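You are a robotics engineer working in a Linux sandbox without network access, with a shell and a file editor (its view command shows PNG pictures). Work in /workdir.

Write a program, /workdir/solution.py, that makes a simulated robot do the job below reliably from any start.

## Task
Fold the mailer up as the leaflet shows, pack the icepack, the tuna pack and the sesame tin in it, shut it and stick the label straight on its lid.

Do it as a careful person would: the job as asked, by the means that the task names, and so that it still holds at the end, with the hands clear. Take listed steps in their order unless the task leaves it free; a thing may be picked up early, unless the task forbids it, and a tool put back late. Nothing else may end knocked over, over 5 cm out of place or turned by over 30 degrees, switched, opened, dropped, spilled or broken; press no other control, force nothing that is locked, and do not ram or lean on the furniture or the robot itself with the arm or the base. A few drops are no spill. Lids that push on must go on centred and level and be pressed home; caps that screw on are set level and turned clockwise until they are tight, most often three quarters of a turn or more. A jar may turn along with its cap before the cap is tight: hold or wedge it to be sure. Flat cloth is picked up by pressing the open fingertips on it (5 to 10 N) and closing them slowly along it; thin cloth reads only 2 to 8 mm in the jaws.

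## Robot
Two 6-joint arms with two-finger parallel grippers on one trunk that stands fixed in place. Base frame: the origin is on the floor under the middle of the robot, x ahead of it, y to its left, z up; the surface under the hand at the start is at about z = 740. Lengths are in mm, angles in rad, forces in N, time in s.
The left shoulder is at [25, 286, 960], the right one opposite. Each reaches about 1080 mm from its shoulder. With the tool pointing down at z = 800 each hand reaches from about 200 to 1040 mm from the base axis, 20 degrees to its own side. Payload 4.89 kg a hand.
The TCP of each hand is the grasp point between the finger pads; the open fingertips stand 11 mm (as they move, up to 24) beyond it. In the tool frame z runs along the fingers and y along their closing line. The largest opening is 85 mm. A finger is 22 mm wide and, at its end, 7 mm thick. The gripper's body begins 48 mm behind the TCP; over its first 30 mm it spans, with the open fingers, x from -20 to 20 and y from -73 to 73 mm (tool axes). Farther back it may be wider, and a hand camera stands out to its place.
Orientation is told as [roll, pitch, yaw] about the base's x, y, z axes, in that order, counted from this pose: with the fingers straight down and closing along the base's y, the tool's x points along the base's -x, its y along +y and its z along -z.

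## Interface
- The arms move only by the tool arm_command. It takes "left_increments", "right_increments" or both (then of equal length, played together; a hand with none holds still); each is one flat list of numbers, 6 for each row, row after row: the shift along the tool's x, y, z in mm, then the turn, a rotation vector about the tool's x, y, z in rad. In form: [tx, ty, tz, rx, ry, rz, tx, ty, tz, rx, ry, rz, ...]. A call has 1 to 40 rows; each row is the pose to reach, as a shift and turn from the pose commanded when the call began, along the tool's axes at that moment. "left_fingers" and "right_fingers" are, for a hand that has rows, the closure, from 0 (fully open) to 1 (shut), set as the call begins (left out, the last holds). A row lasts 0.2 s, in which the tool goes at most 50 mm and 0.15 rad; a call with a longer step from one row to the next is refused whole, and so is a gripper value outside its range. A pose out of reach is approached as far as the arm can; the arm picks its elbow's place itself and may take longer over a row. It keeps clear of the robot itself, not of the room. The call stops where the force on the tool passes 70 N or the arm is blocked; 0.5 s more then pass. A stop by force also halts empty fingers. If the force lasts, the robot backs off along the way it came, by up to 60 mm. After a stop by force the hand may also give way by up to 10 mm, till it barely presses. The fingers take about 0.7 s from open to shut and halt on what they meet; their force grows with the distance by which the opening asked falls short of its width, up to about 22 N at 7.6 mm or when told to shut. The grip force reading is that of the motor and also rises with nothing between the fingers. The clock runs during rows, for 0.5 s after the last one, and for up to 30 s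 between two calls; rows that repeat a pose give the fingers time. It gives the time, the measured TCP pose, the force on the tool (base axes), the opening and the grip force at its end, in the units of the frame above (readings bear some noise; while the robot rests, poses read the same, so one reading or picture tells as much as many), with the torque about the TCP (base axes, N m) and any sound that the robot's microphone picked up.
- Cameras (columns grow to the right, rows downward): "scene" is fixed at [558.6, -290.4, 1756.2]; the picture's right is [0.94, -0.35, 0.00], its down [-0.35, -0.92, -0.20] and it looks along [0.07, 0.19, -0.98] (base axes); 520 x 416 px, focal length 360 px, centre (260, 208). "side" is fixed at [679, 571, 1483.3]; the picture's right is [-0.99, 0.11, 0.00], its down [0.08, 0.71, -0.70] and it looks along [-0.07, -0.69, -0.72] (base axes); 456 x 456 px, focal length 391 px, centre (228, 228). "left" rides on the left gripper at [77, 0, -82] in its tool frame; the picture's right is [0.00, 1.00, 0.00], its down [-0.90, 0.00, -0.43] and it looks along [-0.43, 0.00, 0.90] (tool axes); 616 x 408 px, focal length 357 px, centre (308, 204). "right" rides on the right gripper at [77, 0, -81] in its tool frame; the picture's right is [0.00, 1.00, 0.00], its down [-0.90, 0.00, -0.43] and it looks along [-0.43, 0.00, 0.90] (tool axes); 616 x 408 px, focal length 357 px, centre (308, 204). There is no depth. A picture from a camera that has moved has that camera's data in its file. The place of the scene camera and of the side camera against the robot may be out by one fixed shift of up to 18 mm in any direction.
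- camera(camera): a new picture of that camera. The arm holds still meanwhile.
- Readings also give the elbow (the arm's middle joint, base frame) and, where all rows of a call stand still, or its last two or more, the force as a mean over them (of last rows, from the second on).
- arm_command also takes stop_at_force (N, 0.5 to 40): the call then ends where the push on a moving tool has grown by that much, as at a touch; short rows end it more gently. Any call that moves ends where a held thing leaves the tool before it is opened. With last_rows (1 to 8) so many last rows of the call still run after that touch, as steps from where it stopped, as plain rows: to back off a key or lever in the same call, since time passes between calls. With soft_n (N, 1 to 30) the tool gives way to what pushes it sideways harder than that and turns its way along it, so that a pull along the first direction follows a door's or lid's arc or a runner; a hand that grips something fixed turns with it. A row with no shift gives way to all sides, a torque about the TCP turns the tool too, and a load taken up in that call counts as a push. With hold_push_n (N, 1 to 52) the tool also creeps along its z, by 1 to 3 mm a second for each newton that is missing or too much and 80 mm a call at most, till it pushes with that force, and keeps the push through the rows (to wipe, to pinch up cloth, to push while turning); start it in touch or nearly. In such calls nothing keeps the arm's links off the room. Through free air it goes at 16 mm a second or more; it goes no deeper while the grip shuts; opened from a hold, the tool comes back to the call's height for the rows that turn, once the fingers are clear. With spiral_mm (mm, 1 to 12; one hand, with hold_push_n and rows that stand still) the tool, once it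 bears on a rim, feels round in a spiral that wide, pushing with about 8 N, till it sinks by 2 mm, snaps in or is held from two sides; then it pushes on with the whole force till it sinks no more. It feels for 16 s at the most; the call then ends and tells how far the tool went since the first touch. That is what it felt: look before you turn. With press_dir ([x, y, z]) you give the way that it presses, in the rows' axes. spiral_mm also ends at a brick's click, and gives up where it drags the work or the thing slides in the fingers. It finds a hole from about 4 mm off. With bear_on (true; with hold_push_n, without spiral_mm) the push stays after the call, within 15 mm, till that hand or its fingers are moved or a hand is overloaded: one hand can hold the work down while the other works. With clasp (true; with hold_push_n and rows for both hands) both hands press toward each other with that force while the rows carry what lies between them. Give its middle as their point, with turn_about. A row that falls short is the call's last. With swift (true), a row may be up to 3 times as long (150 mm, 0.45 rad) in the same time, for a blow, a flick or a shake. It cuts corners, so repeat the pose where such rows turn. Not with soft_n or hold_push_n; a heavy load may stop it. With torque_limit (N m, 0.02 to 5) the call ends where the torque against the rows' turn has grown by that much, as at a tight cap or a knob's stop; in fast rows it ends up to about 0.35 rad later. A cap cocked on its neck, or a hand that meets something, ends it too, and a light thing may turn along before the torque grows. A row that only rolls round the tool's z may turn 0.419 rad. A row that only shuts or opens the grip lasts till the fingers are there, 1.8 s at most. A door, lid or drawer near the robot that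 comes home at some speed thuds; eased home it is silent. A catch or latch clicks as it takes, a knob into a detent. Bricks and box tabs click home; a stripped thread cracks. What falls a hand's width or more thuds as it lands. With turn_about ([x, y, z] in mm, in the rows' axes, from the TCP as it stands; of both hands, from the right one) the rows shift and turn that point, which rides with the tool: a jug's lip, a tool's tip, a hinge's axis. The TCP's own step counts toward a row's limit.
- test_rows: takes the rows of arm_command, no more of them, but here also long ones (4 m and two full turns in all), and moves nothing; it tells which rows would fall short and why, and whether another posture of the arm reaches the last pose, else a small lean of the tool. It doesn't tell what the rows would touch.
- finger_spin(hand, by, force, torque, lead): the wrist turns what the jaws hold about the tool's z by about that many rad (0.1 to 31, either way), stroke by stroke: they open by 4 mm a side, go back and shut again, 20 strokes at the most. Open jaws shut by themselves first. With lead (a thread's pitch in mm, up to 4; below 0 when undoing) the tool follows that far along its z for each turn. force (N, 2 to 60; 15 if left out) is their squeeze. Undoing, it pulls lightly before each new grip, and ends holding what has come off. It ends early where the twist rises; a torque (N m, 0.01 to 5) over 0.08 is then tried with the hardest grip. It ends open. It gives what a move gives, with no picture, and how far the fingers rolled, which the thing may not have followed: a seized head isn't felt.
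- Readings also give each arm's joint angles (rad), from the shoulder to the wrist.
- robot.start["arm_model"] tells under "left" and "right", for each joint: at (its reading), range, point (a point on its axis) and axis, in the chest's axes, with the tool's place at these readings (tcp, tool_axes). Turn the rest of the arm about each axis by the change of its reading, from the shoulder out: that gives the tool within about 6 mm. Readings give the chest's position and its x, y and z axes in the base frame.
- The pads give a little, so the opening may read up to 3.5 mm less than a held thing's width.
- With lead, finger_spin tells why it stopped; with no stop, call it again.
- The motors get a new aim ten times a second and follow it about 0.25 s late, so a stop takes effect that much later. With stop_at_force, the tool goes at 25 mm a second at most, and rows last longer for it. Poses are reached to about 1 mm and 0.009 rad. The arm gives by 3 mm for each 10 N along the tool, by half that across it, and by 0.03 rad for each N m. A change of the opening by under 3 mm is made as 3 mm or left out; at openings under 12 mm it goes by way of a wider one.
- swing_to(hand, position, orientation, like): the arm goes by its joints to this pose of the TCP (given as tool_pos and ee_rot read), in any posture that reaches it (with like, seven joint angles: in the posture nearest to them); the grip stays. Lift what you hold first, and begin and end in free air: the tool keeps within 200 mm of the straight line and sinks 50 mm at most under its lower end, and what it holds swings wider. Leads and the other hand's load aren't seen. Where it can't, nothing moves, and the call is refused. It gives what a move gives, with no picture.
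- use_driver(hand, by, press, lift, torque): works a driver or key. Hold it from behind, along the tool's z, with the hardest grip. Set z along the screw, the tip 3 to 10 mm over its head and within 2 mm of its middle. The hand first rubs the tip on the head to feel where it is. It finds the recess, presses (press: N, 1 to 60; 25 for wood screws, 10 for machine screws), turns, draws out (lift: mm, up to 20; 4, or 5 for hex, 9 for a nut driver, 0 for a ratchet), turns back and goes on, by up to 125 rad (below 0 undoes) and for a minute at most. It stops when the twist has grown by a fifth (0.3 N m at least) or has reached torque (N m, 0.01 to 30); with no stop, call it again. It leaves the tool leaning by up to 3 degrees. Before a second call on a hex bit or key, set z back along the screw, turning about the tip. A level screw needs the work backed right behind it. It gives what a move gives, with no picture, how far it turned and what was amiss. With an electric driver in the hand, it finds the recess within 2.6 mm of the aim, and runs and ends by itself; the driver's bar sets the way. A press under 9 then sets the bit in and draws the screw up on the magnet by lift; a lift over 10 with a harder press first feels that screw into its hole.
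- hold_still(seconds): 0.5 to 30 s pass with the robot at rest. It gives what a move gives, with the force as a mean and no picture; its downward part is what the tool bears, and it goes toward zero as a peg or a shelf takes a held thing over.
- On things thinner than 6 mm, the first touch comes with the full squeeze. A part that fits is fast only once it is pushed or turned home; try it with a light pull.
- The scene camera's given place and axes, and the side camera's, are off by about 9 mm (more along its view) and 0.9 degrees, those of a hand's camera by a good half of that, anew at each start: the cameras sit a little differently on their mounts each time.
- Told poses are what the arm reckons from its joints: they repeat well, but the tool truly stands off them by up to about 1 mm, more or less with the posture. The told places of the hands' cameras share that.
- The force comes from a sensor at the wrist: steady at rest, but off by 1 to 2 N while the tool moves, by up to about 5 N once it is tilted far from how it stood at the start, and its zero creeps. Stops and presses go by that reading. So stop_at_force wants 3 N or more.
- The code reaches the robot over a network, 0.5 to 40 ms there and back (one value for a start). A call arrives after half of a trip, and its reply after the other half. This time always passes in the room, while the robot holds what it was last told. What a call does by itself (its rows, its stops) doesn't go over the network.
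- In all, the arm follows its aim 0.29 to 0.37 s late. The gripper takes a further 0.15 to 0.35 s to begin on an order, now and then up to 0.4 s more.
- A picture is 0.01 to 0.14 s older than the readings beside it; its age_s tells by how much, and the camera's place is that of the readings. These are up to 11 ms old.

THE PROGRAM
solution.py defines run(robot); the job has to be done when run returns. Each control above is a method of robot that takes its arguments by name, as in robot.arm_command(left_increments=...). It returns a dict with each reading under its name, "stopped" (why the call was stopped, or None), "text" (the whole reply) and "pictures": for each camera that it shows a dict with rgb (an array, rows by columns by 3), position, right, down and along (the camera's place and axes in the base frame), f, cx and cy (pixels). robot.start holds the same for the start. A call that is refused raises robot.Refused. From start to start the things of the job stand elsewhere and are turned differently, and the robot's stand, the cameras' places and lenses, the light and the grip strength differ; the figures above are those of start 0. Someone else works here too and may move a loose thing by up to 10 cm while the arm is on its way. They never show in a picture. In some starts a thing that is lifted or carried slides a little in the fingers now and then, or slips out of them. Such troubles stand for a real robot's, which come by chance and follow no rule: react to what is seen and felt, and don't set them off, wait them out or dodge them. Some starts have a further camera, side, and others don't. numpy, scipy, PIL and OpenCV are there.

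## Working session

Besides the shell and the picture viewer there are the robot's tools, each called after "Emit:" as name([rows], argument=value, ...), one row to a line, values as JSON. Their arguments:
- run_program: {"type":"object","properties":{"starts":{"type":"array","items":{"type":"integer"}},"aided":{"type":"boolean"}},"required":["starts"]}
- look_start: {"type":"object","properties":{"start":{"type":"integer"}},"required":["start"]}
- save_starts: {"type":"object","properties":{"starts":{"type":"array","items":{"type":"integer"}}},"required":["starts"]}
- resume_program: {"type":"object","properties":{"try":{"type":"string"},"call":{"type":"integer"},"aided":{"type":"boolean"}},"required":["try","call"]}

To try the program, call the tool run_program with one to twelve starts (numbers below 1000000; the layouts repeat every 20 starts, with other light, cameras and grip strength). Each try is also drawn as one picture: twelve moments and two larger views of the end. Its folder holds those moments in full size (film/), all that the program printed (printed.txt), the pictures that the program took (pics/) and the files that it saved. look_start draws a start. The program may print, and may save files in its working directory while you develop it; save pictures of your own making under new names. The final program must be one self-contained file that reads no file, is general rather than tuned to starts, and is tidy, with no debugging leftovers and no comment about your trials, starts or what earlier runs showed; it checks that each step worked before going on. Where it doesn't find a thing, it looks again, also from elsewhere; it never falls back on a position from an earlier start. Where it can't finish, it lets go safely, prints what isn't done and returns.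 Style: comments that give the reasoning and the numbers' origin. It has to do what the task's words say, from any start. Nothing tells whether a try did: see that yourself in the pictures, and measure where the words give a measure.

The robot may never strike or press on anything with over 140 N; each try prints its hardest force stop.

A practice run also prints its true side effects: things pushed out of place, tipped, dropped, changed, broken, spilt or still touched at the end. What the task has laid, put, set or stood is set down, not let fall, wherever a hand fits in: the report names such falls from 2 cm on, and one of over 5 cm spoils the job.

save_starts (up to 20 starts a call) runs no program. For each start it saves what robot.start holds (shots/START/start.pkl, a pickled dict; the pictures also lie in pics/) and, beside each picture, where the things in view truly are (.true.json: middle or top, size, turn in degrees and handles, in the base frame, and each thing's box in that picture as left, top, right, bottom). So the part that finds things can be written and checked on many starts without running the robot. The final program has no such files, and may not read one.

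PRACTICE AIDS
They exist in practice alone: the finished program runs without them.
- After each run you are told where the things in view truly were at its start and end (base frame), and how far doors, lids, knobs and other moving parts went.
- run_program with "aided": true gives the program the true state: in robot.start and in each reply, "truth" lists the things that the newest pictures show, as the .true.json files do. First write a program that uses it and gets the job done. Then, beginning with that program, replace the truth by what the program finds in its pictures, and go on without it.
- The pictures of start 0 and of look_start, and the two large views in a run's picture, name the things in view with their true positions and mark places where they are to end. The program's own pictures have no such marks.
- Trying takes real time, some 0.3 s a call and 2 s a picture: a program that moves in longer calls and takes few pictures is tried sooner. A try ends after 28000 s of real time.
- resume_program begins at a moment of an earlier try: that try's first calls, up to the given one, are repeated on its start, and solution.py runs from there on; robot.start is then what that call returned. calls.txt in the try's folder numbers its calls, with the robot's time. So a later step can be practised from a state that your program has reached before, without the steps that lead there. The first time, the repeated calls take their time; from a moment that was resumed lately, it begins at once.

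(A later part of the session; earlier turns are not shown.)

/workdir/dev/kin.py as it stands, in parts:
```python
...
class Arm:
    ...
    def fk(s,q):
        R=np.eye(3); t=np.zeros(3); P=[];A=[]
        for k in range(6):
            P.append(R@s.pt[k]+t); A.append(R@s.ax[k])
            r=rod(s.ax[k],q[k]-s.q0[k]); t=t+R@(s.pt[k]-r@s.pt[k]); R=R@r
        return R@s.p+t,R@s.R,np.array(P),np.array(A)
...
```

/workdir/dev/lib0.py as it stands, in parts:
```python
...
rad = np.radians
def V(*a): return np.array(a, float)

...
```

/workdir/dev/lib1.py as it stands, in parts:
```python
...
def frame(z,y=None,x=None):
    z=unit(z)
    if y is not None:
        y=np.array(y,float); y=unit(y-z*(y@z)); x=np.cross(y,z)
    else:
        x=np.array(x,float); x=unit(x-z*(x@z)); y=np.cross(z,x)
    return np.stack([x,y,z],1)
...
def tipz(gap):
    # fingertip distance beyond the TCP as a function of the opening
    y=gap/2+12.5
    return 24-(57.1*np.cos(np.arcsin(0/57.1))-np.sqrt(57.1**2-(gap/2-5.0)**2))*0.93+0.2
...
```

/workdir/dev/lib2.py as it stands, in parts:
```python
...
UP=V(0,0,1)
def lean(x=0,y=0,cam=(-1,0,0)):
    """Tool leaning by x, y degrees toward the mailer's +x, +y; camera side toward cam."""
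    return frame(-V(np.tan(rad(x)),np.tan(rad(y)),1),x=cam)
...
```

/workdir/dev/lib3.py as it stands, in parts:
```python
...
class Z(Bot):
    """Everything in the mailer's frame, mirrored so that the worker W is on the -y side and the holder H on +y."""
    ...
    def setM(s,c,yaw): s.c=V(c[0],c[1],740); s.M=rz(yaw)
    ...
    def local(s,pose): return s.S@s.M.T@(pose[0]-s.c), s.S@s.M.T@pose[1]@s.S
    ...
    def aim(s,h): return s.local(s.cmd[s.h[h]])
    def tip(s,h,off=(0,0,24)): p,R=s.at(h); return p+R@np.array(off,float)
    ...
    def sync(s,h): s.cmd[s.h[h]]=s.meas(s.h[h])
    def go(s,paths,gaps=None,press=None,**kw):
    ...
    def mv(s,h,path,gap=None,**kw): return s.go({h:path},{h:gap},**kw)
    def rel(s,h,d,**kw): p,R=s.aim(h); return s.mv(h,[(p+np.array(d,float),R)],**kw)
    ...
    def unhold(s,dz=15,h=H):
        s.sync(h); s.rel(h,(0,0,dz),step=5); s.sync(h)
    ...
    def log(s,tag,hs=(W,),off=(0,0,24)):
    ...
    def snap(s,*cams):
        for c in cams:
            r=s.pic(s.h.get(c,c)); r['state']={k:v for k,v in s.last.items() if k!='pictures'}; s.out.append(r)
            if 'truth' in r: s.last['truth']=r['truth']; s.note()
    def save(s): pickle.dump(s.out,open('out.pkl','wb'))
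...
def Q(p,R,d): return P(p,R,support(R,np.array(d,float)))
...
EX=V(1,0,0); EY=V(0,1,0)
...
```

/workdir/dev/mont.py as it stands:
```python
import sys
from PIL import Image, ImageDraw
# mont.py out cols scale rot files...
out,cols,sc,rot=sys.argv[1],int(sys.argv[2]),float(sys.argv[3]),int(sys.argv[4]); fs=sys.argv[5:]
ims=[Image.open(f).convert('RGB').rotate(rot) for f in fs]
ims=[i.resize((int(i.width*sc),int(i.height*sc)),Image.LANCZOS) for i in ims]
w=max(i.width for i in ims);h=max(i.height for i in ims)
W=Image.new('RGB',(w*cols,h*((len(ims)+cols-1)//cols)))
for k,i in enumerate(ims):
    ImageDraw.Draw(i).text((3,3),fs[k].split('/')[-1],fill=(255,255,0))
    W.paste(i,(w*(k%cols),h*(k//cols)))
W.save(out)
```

View /workdir/tmp/a.png

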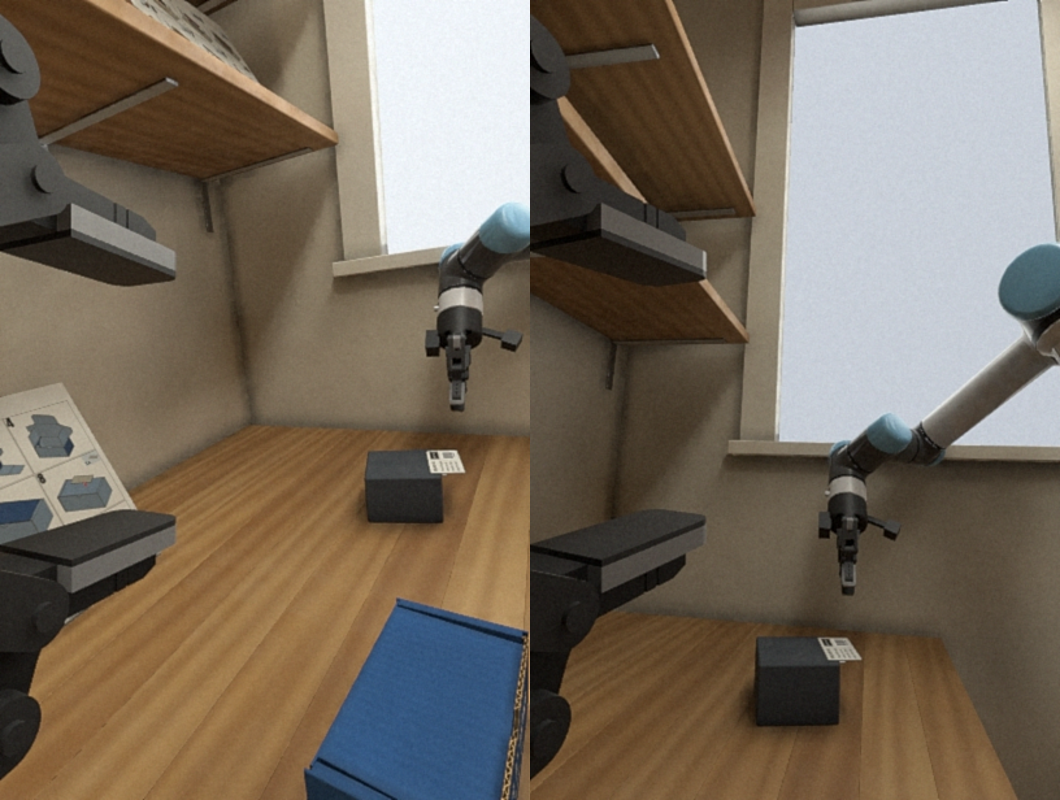

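```bash
cd /workdir && python3 - <<'E'
import pickle,numpy as np
np.set_printoptions(suppress=True)
o=pickle.load(open('runs/038_start3/out.pkl','rb'))
def ray(i,x,y):
    p=o[i]['pictures']['left']; x-=530*i; u,v=y/1.2987,408-x/1.299
    d=np.array(p['along'])+np.array(p['right'])*(u-p['cx'])/p['f']+np.array(p['down'])*(v-p['cy'])/p['f']; return np.array(p['position']),d
def onz(i,x,y,z=740): c,d=ray(i,x,y); return c+d*(z-c[2])/d[2]
a=onz(0,251,425); b=onz(1,943,637); print('back right',a.round(),'front right',b.round(),'front edge',onz(1,1023,795).round(),'back',onz(0,135,487).round(),onz(0,525,435).round())
n=np.array([0,1,0.]); 
e=onz(1,1023,795)-b; e/=np.linalg.norm(e); print('front edge dir',np.degrees(np.arctan2(e[1],e[0]))-90)
def onwall(i,x,y,off=0): c,d=ray(i,x,y); return c+d*((b+e*off-c)@e)/(d@e)
for nm,i,x,y,off in (('sill',0,333,263,60),('sill',1,728,441,60),('sill2',1,1058,447,60),('shelf1 front',0,338,143,0),('shelf1',1,748,340,0),('shelf2',1,755,213,0),('shelf back',0,207,178,0)): print(nm,onwall(i,x,y,off).round())
E
```

```text
back right [1205. -846.  740.] front right [ 396. -871.  740.] front edge [ 397. -319.  740.] back [1215. -392.  740.] [ 506. -848.  740.]
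front edge dir -0.08397972458061531
sill [ 894. -812. 1155.]
sill [ 894. -812. 1158.]
sill2 [ 153. -811. 1156.]
shelf1 front [ 880. -872. 1420.]
shelf1 [ 874. -872. 1433.]
shelf2 [ 874. -872. 1806.]
shelf back [1258. -872. 1430.]
```

```bash
cd /workdir && python3 - <<'E'
import pickle,numpy as np,cv2,json
def ortho(p,xs,ys,z=740):
    X,Y=np.meshgrid(xs,ys,indexing='ij')
    P=np.stack([X,Y,X*0+z],-1)-np.array(p['position'])
    d=P@np.array(p['along']);u=P@np.array(p['right'])/d*p['f']+p['cx'];v=P@np.array(p['down'])/d*p['f']+p['cy']
    u[d<50]=-9
    return cv2.remap(p['rgb'],(u-.5).astype('f4'),(v-.5).astype('f4'),cv2.INTER_LINEAR)
ims=[]
for k in range(20):
    st=pickle.load(open(f'shots/{k}/start.pkl','rb')); xs=np.arange(1400,100,-5.); ys=np.arange(1000,-1000,-5.)
    a=ortho(st['pictures']['scene'],xs,ys); b=ortho(st['pictures']['side'],xs,ys); m=a.sum(2)==0; a[m]=b[m]
    a=np.clip(a*(110/np.median(a[a.sum(2)>0].mean(1))),0,255).astype('u1')
    for x in (500,1000):
        for y in (-500,0,500): cv2.circle(a,((1000-y)//5,(1400-x)//5),2,(255,0,0),-1)
    cv2.putText(a,str(k),(3,14),0,.5,(255,255,0)); ims.append(a)
cv2.imwrite('tmp/a.png',np.vstack([np.hstack(ims[i:i+4]) for i in range(0,20,4)])[...,::-1])
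E
```

```text
(no output)
```

View /workdir/tmp/a.png

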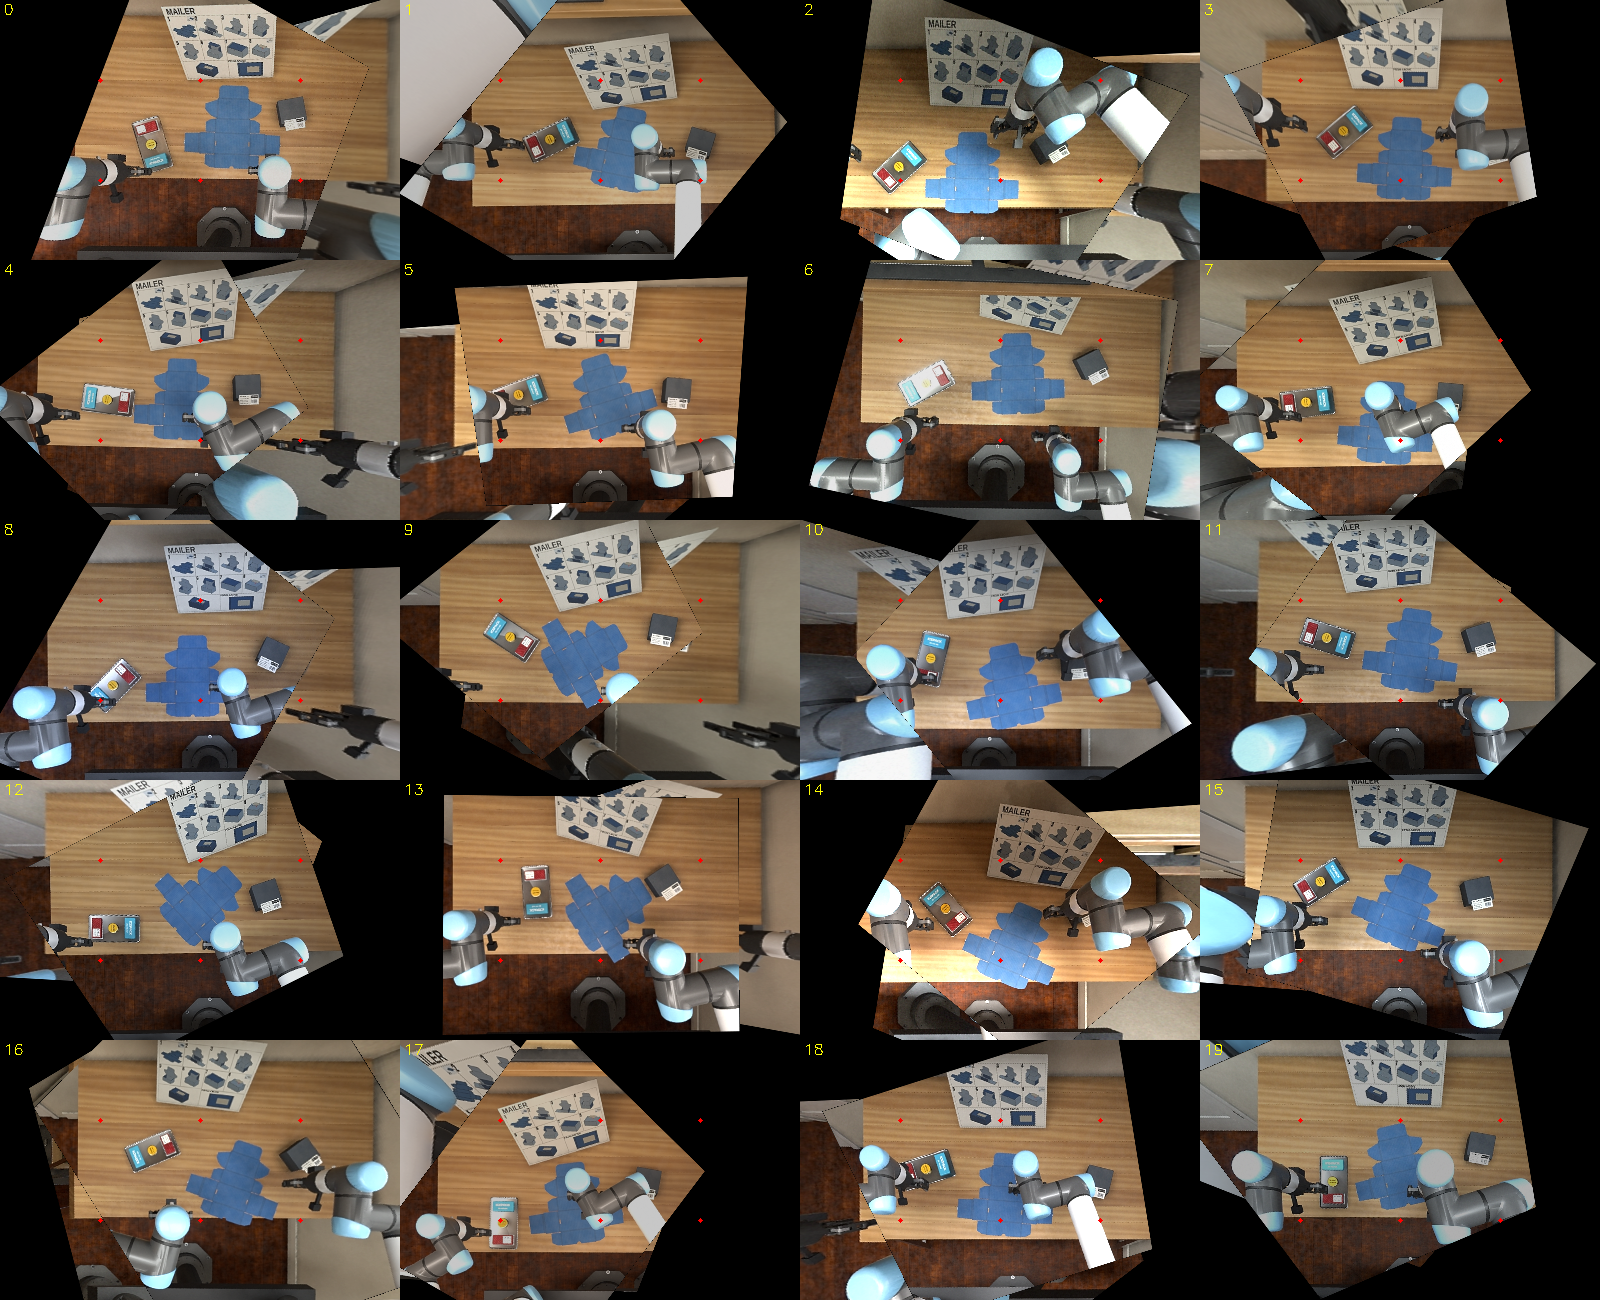

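```bash
cd /workdir && python3 - <<'E'
import pickle,sys,json
sys.path.insert(0,'dev')
from kin import *
st=pickle.load(open('shots/3/start.pkl','rb')); A=Arm(st,'right')
print(A.fk(np.array([-0.937,0.89,2.684,4.239,0.567,-2.393]))[2].round()); B=Arm(st,'left'); print(B.fk(B.q0)[2].round(),B.q0)
L=[]
for k in range(20):
    T={t['name']:t for t in json.load(open(f'shots/{k}/pics/000_scene.true.json'))['things']}
    f=lambda n:(int(T[n]['centre'][0]),int(T[n]['centre'][1]),int((T[n]['yaw']+90+180)%360-180))
    print(k,'M',f('mailer'),'label',f('label'),'tin',f('sesame tin'),'ice',f('icepack')[:2]); L.append(f('label'))
print(L)
E
```

```text
[[  60. -420.  960.]
 [ 171. -338.  960.]
 [ 261. -682. 1228.]
 [ 164. -550.  872.]
 [ 266. -474.  872.]
 [ 401. -515.  891.]]
[[  60.  420.  960.]
 [  76.  283.  960.]
 [ 171.  426. 1370.]
 [ 541.  471. 1250.]
 [ 556.  345. 1250.]
 [ 656.  357. 1150.]] [-0.11921  0.26337  1.61949  1.88338  1.57219 -0.11851]
0 M (672, -151, -1) label (756, -445, 11) tin (664, 238, -163) ice (584, 214)
1 M (594, -74, -13) label (624, -446, -18) tin (722, 269, -66) ice (756, 193)
2 M (442, 150, -1) label (582, -248, 31) tin (549, 513, -48) ice (605, 452)
3 M (530, -29, -3) label (595, -463, 15) tin (742, 265, -50) ice (795, 201)
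4 M (613, 96, 0) label (685, -226, 4) tin (681, 461, 84) ice (690, 543)
5 M (632, -77, 17) label (657, -388, -5) tin (714, 377, -71) ice (742, 299)
6 M (729, -113, 3) label (807, -489, 28) tin (752, 345, 120) ice (711, 417)
7 M (532, 47, -6) label (661, -269, -6) tin (713, 425, -83) ice (723, 343)
8 M (544, 44, 0) label (666, -319, -25) tin (582, 435, 135) ice (523, 494)
9 M (696, 148, -60) label (791, -280, -11) tin (823, 452, 57) ice (869, 521)
10 M (483, -58, 12) label (607, -350, 4) tin (693, 350, -13) ice (774, 331)
11 M (678, -55, -8) label (747, -400, 17) tin (819, 351, -108) ice (794, 272)
12 M (751, 49, -49) label (760, -329, 17) tin (680, 444, -91) ice (678, 361)
13 M (726, 4, -58) label (849, -343, 33) tin (857, 304, -176) ice (774, 299)
14 M (513, -40, -23) label (694, -414, 26) tin (763, 274, 42) ice (825, 329)
15 M (692, 25, -21) label (765, -360, 12) tin (887, 405, -58) ice (931, 335)
16 M (607, -165, -18) label (762, -519, 37) tin (837, 240, 113) ice (805, 316)
17 M (514, 123, 7) label (629, -214, -10) tin (493, 484, -1) ice (576, 483)
18 M (535, -27, -4) label (607, -457, -14) tin (738, 356, -73) ice (762, 277)
19 M (677, -5, 13) label (765, -362, -10) tin (672, 337, 0) ice (755, 338)
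[(756, -445, 11), (624, -446, -18), (582, -248, 31), (595, -463, 15), (685, -226, 4), (657, -388, -5), (807, -489, 28), (661, -269, -6), (666, -319, -25), (791, -280, -11), (607, -350, 4), (747, -400, 17), (760, -329, 17), (849, -343, 33), (694, -414, 26), (765, -360, 12), (762, -519, 37), (629, -214, -10), (607, -457, -14), (765, -362, -10)]
```

```bash
cd /workdir && cat > dev/s6.py <<'E'
def label_tool(dip): return frame((np.cos(rad(dip)),0,-np.sin(rad(dip))),x=(0,1,0))
def lab(b): t=b.TT['label']; print('   label',t['centre'],t['yaw'],t['tilt'],t['foot_top_z'],t['size'])
def fetch_label(b,dip=40,bite=8):
    t=b.TT['label']; keep=b.c,b.M; b.setM(t['centre'],rad(t['yaw']+90)); R=label_tool(dip); off=(0,0,tipz(0)); p=V(-23+bite,0,75)
    b.mv(W,[P((-40,60,190),lean(-10,0,(-1,1,0))),P(p+V(-25,0,0),R,off)],gap=24,hold=2); b.snap(W); b.sync(W)
    b.mv(W,[P(p,R,off)],step=5,hold=2); b.snap(W); b.log('at')
    b.mv(W,[P(p+UP*3,R,off)],gap=0,hold=4); b.snap(W); b.log('pinch'); lab(b)
    for d in ((0,0,6),(0,0,8),(-4,0,10),(-10,0,15),(-20,0,25)):
        b.rel(W,d,step=3,hold=2); b.snap(W); b.log('pull'); lab(b)
    b.c,b.M=keep
E
dev/mk e13
```

```text
(no output)
```

Emit:
resume_program(try="runs/036_start3", call=276, aided=true)

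```text
start 3: the program ran to its end; ended at 590 s after 16 calls; force stops 0; side effects: kit label is still touched; picture: runs/039_start3/film.png
truly, at the start (base frame, mm): mailer middle [530.0, -29.0, 741.0], turned -93.0 degrees; icepack middle [795.0, 201.0, 752.0], turned -140.0 degrees; mailer inside top [534.0, -29.0, 743.0], turned -93.0 degrees; tuna pack middle [689.0, 328.0, 752.0], turned -140.0 degrees; sesame tin middle [742.0, 265.0, 752.0], turned -140.0 degrees; label middle [595.0, -463.0, 815.0], turned -75.0 degrees; mailer right back ear middle [609.0, -141.0, 741.0], turned to 0.0 degrees (shut 90.0, open 0.0); mailer right inner wall middle [520.0, -228.0, 741.0], turned to -0.0 degrees (shut 90.0, open 0.0); mailer right wall top middle [521.0, -191.0, 741.0], turned to -0.0 degrees (shut 90.0, open 0.0); mailer right lid wing middle [695.0, -141.0, 741.0], turned to 0.0 degrees (shut 90.0, open 0.0); mailer right outer wall middle [523.0, -153.0, 741.0], turned to -0.0 degrees (shut 90.0, open 0.0); goods tray middle [742.0, 265.0, 744.0], turned -140.0 degrees; label feeder middle [653.0, -447.0, 777.0], turned -75.0 degrees; mailer back wall middle [616.0, -34.0, 741.0], turned to -0.0 degrees (shut 90.0, open 0.0); mailer right front ear middle [439.0, -132.0, 741.0], turned to -0.0 degrees (shut 90.0, open 0.0); mailer lid middle [701.0, -38.0, 741.0], turned to -0.0 degrees (shut 90.0, open 0.0)
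truly, at the end (base frame, mm): mailer middle [530.0, -31.0, 741.0], turned -93.0 degrees; label middle [560.0, -472.0, 870.0], turned -75.0 degrees; label feeder middle [653.0, -447.0, 777.0], turned -75.0 degrees; mailer left wall top middle [535.0, 54.0, 811.0], turned to 90.7 degrees (shut 90.0, open 0.0); mailer left outer wall middle [535.0, 57.0, 777.0], turned to 89.6 degrees (shut 90.0, open 0.0); mailer left lid wing middle [537.0, 46.0, 784.0], turned to 90.6 degrees (shut 90.0, open 0.0); mailer left inner wall middle [535.0, 50.0, 777.0], turned to 88.7 degrees (shut 90.0, open 0.0); mailer lid middle [531.0, -31.0, 809.0], turned to 91.5 degrees (shut 90.0, open 0.0); goods tray middle [742.0, 265.0, 744.0], turned -140.0 degrees; mailer tuck flap middle [482.0, -28.0, 776.0], turned to 88.1 degrees (shut 90.0, open 0.0); mailer front wall middle [479.0, -28.0, 776.0], turned to 89.3 degrees (shut 90.0, open 0.0); mailer back wall middle [581.0, -34.0, 777.0], turned to 91.1 degrees (shut 90.0, open 0.0); mailer right wall top middle [526.0, -116.0, 811.0], turned to 92.0 degrees (shut 90.0, open 0.0); mailer right lid wing middle [529.0, -108.0, 784.0], turned to 90.9 degrees (shut 90.0, open 0.0); mailer right inner wall middle [526.0, -112.0, 777.0], turned to 87.4 degrees (shut 90.0, open 0.0); mailer right outer wall middle [526.0, -119.0, 777.0], turned to 89.6 degrees (shut 90.0, open 0.0)
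truly, parts that move: mailer right back ear turns from 90 (shut) to 0 (open) degrees: 0 at the start, 0 to 0 on the way, 0 at the end; mailer right inner wall turns from 90 (shut) to 0 (open) degrees: -0 at the start, -0 to 87.4 on the way, 87.4 at the end; mailer right wall top turns from 90 (shut) to 0 (open) degrees: -0 at the start, -0 to 92 on the way, 92 at the end; mailer right lid wing turns from 90 (shut) to 0 (open) degrees: 0 at the start, 0 to 90.9 on the way, 90.9 at the end; mailer right outer wall turns from 90 (shut) to 0 (open) degrees: -0 at the start, -0 to 89.6 on the way, 89.6 at the end; mailer back wall turns from 90 (shut) to 0 (open) degrees: -0 at the start, -0 to 91.1 on the way, 91.1 at the end; mailer right front ear turns from 90 (shut) to 0 (open) degrees: -0 at the start, -0 to -0 on the way, -0 at the end; mailer lid turns from 90 (shut) to 0 (open) degrees: -0 at the start, -0 to 91.5 on the way, 91.5 at the end
[at] t=578 |W [-15.6 -0.1 74.5] F[-0.3 -1.2 -0.2] g24.4 |M[49. 434. 1.] -93 t0 LID=92 TUCK=88 Lwing=91 Rwing=91
[pinch] t=579 |W [-15.4 -0. 77.7] F[-0.9 -1.4 -0.4] g0.3 |M[49. 434. 1.] -93 t0 LID=92 TUCK=88 Lwing=91 Rwing=91
   label [594.0, -463.0, 814.0] -75.0 26 [804.0, 825.0] [90.0, 46.0, 0.0]
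[pull] t=581 |W [-15.5 0.2 83.4] F[0.1 -1.3 -0.4] g0.3 |M[49. 434. 1.] -93 t0 LID=92 TUCK=88 Lwing=91 Rwing=91
   label [595.0, -463.0, 821.0] -75.0 6 [815.0, 827.0] [90.0, 46.0, 0.0]
[pull] t=582 |W [-15.3 0.2 91.9] F[0.3 -1.4 -0.7] g0.3 |M[49. 434. 1.] -93 t0 LID=92 TUCK=88 Lwing=91 Rwing=91
   label [594.0, -463.0, 825.0] -75.0 21 [815.0, 835.0] [90.0, 46.0, 0.0]
[pull] t=584 |W [-19.5 0.2 101.7] F[0.5 -0.9 -0.5] g0.3 |M[49. 434. 1.] -93 t0 LID=92 TUCK=88 Lwing=91 Rwing=91
   label [589.0, -464.0, 830.0] -75.0 40 [815.0, 845.0] [90.0, 46.0, 0.0]
[pull] t=587 |W [-29.2 0.2 116.5] F[0.2 -1. -0.4] g0.3 |M[49. 434. 1.] -93 t0 LID=92 TUCK=88 Lwing=91 Rwing=91
   label [579.0, -467.0, 845.0] -75.0 42 [829.0, 860.0] [90.0, 46.0, 0.0]
[pull] t=590 |W [-48.8 -0.1 142.2] F[0.3 -1. -0.6] g0.3 |M[49. 434. 1.] -93 t0 LID=92 TUCK=88 Lwing=91 Rwing=91
   label [560.0, -472.0, 870.0] -75.0 42 [854.0, 886.0] [90.0, 46.0, 0.0]
```

```bash
cd /workdir && python3 dev/mont.py tmp/a.png 4 0.65 0 runs/039_start3/pics/*right.png; tail -n 3 runs/039_start3/calls.txt
```

```text
290 586.8 s camera
291 590.1 s arm_command
292 590.1 s camera
```

View /workdir/tmp/a.png

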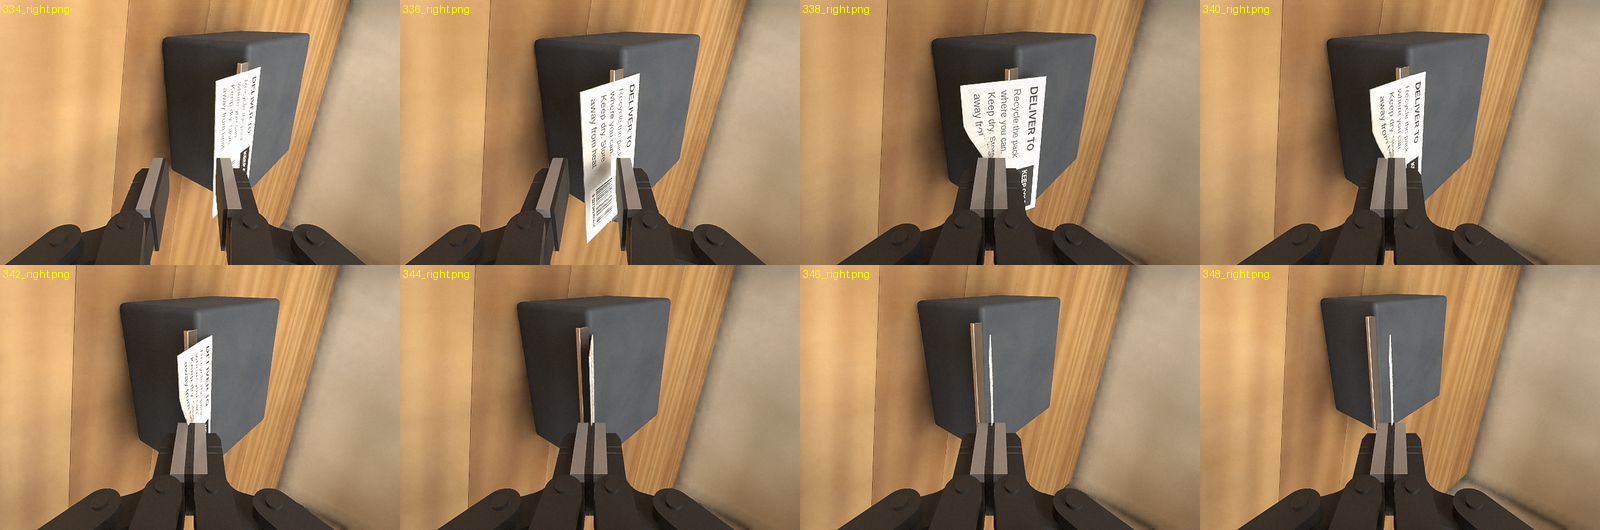

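```bash
cd /workdir && cat > dev/s6.py <<'E'
def label_tool(dip): return frame((np.cos(rad(dip)),0,-np.sin(rad(dip))),x=(0,1,0))
def lab(b):
    t=b.TT['label']; print('   label',b.local((V(*t['centre']),np.eye(3)))[0].round(1),t['yaw'],t['tilt'],t['foot_top_z'],t['size'])
def lower(R,g): return (0,-np.sign(R[2,1])*g/2,tipz(g))
def fetch_label(b,dip=40,bite=7):
    t=b.TT['label']; keep=b.c,b.M; b.setM(t['centre'],rad(t['yaw']+90)); R=label_tool(dip); p=V(-23+bite,0,75); g=16
    b.mv(W,[P((-40,60,190),lean(-10,0,(-1,1,0))),P(p+V(-25,0,-6),R,lower(R,g))],gap=g,hold=2); b.sync(W)
    b.mv(W,[P(p+V(0,0,-6),R,lower(R,g)),P(p+V(-1,0,2),R,lower(R,g))],step=5,hold=1); b.snap(W); lab(b)
    b.mv(W,[P(p+V(1,0,7),R,lower(R,0))],gap=0,step=3,hold=4); b.snap(W); b.log('pinch'); lab(b)
    b.mv(W,[P(p+V(0,0,18),R),P(p+V(-15,0,45),R),P(p+V(-15,0,90),R)],step=8,hold=1); b.snap(W); lab(b)
    print('bite',23-(b.local((V(*b.TT['label']['centre']),R))[0]-b.tip(W))@R[:,2])
    b.c,b.M=keep
def lay_label(b,bite=7,dip=40,y=-20):
    R=label_tool(dip); free=46-bite; z=71.5; RH=lean(25,0,(0,1,0))
    touch=V(23-free*np.cos(rad(dip+2)),y,z+free*np.sin(rad(dip+2))); end=V(-23+bite+1.5,y,z+7)
    b.go({W:[P(touch+V(0,-150,60),R),P(touch+UP*40,R),P(touch+UP*6,R)],H:[Q((30,120,170),lean(15,20,(-1,1,0)),-UP)]},{H:0},hold=2); b.snap(W); lab(b)
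    b.mv(W,[P(touch,R),P(touch*.5+end*.5-EX*2,R),P(end,R)],step=3,hold=2); b.snap(W); b.log('laid'); lab(b)
    b.mv(H,[Q((30,y,140),RH,-UP),Q((13,y,z+12),RH,-UP),Q((13,y,z+2),RH,-UP)],step=20)
    b.mv(H,[b.aim(H)],hold=8,hold_push_n=7,bear_on=True,press=-UP); b.log('held',[H]); b.snap(W); lab(b)
    b.mv(W,[P(end+UP*2,R,lower(R,12))],gap=12,step=3,hold=3); b.snap(W); b.log('open',[W,H]); lab(b)
    for k in range(4):
        b.rel(W,(-5,0,1),step=2.5,hold=1); b.snap(W); b.log('draw',[W,H]); lab(b)
    b.rel(W,(-30,-100,60)); b.unhold(60); b.snap(H,'side'); lab(b)
E
cat > dev/e13.py <<'E'
def run(robot):
    b = Z(robot); b.setM((530,-31),rad(-3)); b.brief=1
    fetch_label(b); lay_label(b); b.save()
E
dev/mk e13
```

```text
(no output)
```

Emit:
resume_program(try="runs/036_start3", call=276, aided=true)

```text
start 3: the program ran to its end; ended at 608 s after 28 calls; force stops 0; side effects: none; picture: runs/040_start3/film.png
truly, at the start (base frame, mm): mailer middle [530.0, -29.0, 741.0], turned -93.0 degrees; icepack middle [795.0, 201.0, 752.0], turned -140.0 degrees; mailer inside top [534.0, -29.0, 743.0], turned -93.0 degrees; tuna pack middle [689.0, 328.0, 752.0], turned -140.0 degrees; sesame tin middle [742.0, 265.0, 752.0], turned -140.0 degrees; label middle [595.0, -463.0, 815.0], turned -75.0 degrees; mailer right back ear middle [609.0, -141.0, 741.0], turned to 0.0 degrees (shut 90.0, open 0.0); mailer right inner wall middle [520.0, -228.0, 741.0], turned to -0.0 degrees (shut 90.0, open 0.0); mailer right wall top middle [521.0, -191.0, 741.0], turned to -0.0 degrees (shut 90.0, open 0.0); mailer right lid wing middle [695.0, -141.0, 741.0], turned to 0.0 degrees (shut 90.0, open 0.0); mailer right outer wall middle [523.0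, -153.0, 741.0], turned to -0.0 degrees (shut 90.0, open 0.0); goods tray middle [742.0, 265.0, 744.0], turned -140.0 degrees; label feeder middle [653.0, -447.0, 777.0], turned -75.0 degrees; mailer back wall middle [616.0, -34.0, 741.0], turned to -0.0 degrees (shut 90.0, open 0.0); mailer right front ear middle [439.0, -132.0, 741.0], turned to -0.0 degrees (shut 90.0, open 0.0); mailer lid middle [701.0, -38.0, 741.0], turned to -0.0 degrees (shut 90.0, open 0.0)
truly, at the end (base frame, mm): mailer middle [531.0, -31.0, 741.0], turned -93.0 degrees; label middle [528.0, -51.0, 811.0], turned -93.0 degrees; mailer lid middle [531.0, -31.0, 809.0], turned to 91.5 degrees (shut 90.0, open 0.0); mailer right wall top middle [526.0, -116.0, 811.0], turned to 92.0 degrees (shut 90.0, open 0.0); mailer back wall middle [581.0, -34.0, 777.0], turned to 91.1 degrees (shut 90.0, open 0.0); mailer right lid wing middle [529.0, -108.0, 784.0], turned to 90.9 degrees (shut 90.0, open 0.0); mailer right inner wall middle [526.0, -112.0, 777.0], turned to 87.4 degrees (shut 90.0, open 0.0); mailer left wall top middle [535.0, 54.0, 811.0], turned to 90.7 degrees (shut 90.0, open 0.0); mailer right outer wall middle [526.0, -119.0, 777.0], turned to 89.6 degrees (shut 90.0, open 0.0); mailer tuck flap middle [482.0, -28.0, 775.0], turned to 88.1 degrees (shut 90.0, open 0.0); mailer front wall middle [479.0, -28.0, 776.0], turned to 89.3 degrees (shut 90.0, open 0.0); mailer right front ear middle [497.0, -114.0, 775.0], turned to 89.5 degrees (shut 90.0, open 0.0); mailer left inner wall middle [535.0, 50.0, 777.0], turned to 88.7 degrees (shut 90.0, open 0.0); label feeder middle [653.0, -447.0, 777.0], turned -75.0 degrees; goods tray middle [742.0, 265.0, 744.0], turned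 -140.0 degrees
truly, parts that move: mailer right back ear turns from 90 (shut) to 0 (open) degrees: 0 at the start, 0 to 0 on the way, 0 at the end; mailer right inner wall turns from 90 (shut) to 0 (open) degrees: -0 at the start, -0 to 87.4 on the way, 87.4 at the end; mailer right wall top turns from 90 (shut) to 0 (open) degrees: -0 at the start, -0 to 92 on the way, 92 at the end; mailer right lid wing turns from 90 (shut) to 0 (open) degrees: 0 at the start, 0 to 90.9 on the way, 90.9 at the end; mailer right outer wall turns from 90 (shut) to 0 (open) degrees: -0 at the start, -0 to 89.6 on the way, 89.6 at the end; mailer back wall turns from 90 (shut) to 0 (open) degrees: -0 at the start, -0 to 91.1 on the way, 91.1 at the end; mailer right front ear turns from 90 (shut) to 0 (open) degrees: -0 at the start, -0 to 89.5 on the way, 89.5 at the end; mailer lid turns from 90 (shut) to 0 (open) degrees: -0 at the start, -0 to 91.5 on the way, 91.5 at the end
   label [ 0.  0. 78.] -75.0 0 [815.0, 822.0] [90.0, 46.0, 0.0]
[pinch] t=580 |W [-14.6 -0.3 82.3] F[-0.1 -1.5 -0.4] g0.3 |M[49. 434. 1.] -93 t0 LID=92 TUCK=88 Lwing=91 Rwing=91
   label [-1.   0.3 81. ] -75.0 5 [815.0, 827.0] [90.0, 46.0, 0.0]
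   label [-19.6   0.1 154. ] -75.0 42 [878.0, 910.0] [90.0, 46.0, 0.0]
bite 7.716479428425396
   label [  4.  -19.8  92. ] -93.0 43 [816.0, 848.0] [90.0, 46.0, 0.0]
[laid] t=590 |W [-15.1 -20.2 78.4] F[0.9 -1.4 -0.3] g0.3 |M[0. 0. 1.] -93 t0 LID=92 TUCK=88 Lwing=91 Rwing=91
   label [ -1.  -20.1  77. ] -93.0 2 [811.0, 822.0] [90.0, 46.0, 0.0]
[held] t=595 |H [6.7 -19.5 73. ] F[0.2 -0.3 5.9] g0.0 |M[0. 0. 1.] -93 t0 LID=92 TUCK=88 Lwing=91 Rwing=91
   label [ -1.  -20.1  76. ] -93.0 1 [811.0, 822.0] [90.0, 46.0, 0.0]
[open] t=597 |W [-11.3 -20.1 85.6] F[0.4 -1.5 -0.6] g11.9 |H [6.8 -19.4 73. ] F[-0.3 -0. 7.6] g0.0 |M[0. 0. 1.] -93 t0 LID=92 TUCK=88 Lwing=91 Rwing=91
   label [ -1.  -20.1  77. ] -93.0 1 [811.0, 824.0] [90.0, 46.0, 0.0]
[draw] t=599 |W [-15.9 -19.5 86.9] F[0.3 -1.6 -0.1] g11.9 |H [6.8 -19.4 73. ] F[-0.4 0.1 7.8] g0.0 |M[0. 0. 1.] -93 t0 LID=92 TUCK=88 Lwing=91 Rwing=91
   label [ -1.  -20.1  76. ] -93.0 1 [811.0, 821.0] [90.0, 46.0, 0.0]
[draw] t=600 |W [-20.7 -20.3 87.5] F[0.9 -1.8 -0.7] g11.9 |H [6.8 -19.4 73. ] F[-0.4 0.1 7.6] g0.0 |M[0. 0. 1.] -93 t0 LID=92 TUCK=88 Lwing=91 Rwing=91
   label [ -1.  -20.1  72. ] -93.0 1 [811.0, 813.0] [90.0, 46.0, 0.0]
[draw] t=602 |W [-25.8 -19.6 88.4] F[0.9 -0.7 -0.7] g11.9 |H [6.8 -19.5 73. ] F[-0.1 0.1 7.9] g0.0 |M[0. 0. 1.] -93 t0 LID=92 TUCK=88 Lwing=91 Rwing=91
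   label [ -1.  -20.1  72. ] -93.0 1 [811.0, 813.0] [90.0, 46.0, 0.0]
[draw] t=603 |W [-31.6 -19.9 89.4] F[1.2 -1.5 -0.3] g11.9 |H [6.8 -19.5 73. ] F[-0.3 -0. 7.5] g0.0 |M[0. 0. 1.] -93 t0 LID=92 TUCK=88 Lwing=91 Rwing=91
   label [ -1.  -20.1  72. ] -93.0 1 [811.0, 813.0] [90.0, 46.0, 0.0]
   label [ -1.  -20.1  71. ] -93.0 3 [810.0, 813.0] [90.0, 46.0, 0.0]
```

```bash
cd /workdir && python3 dev/mont.py tmp/a.png 4 0.65 0 $(ls runs/040_start3/pics/*.png | sed -n '1,2p;4,5p;7,9p;12p'); tail -n 3 runs/040_start3/calls.txt
```

```text
302 607.7 s arm_command
303 607.8 s camera
304 607.8 s camera
```

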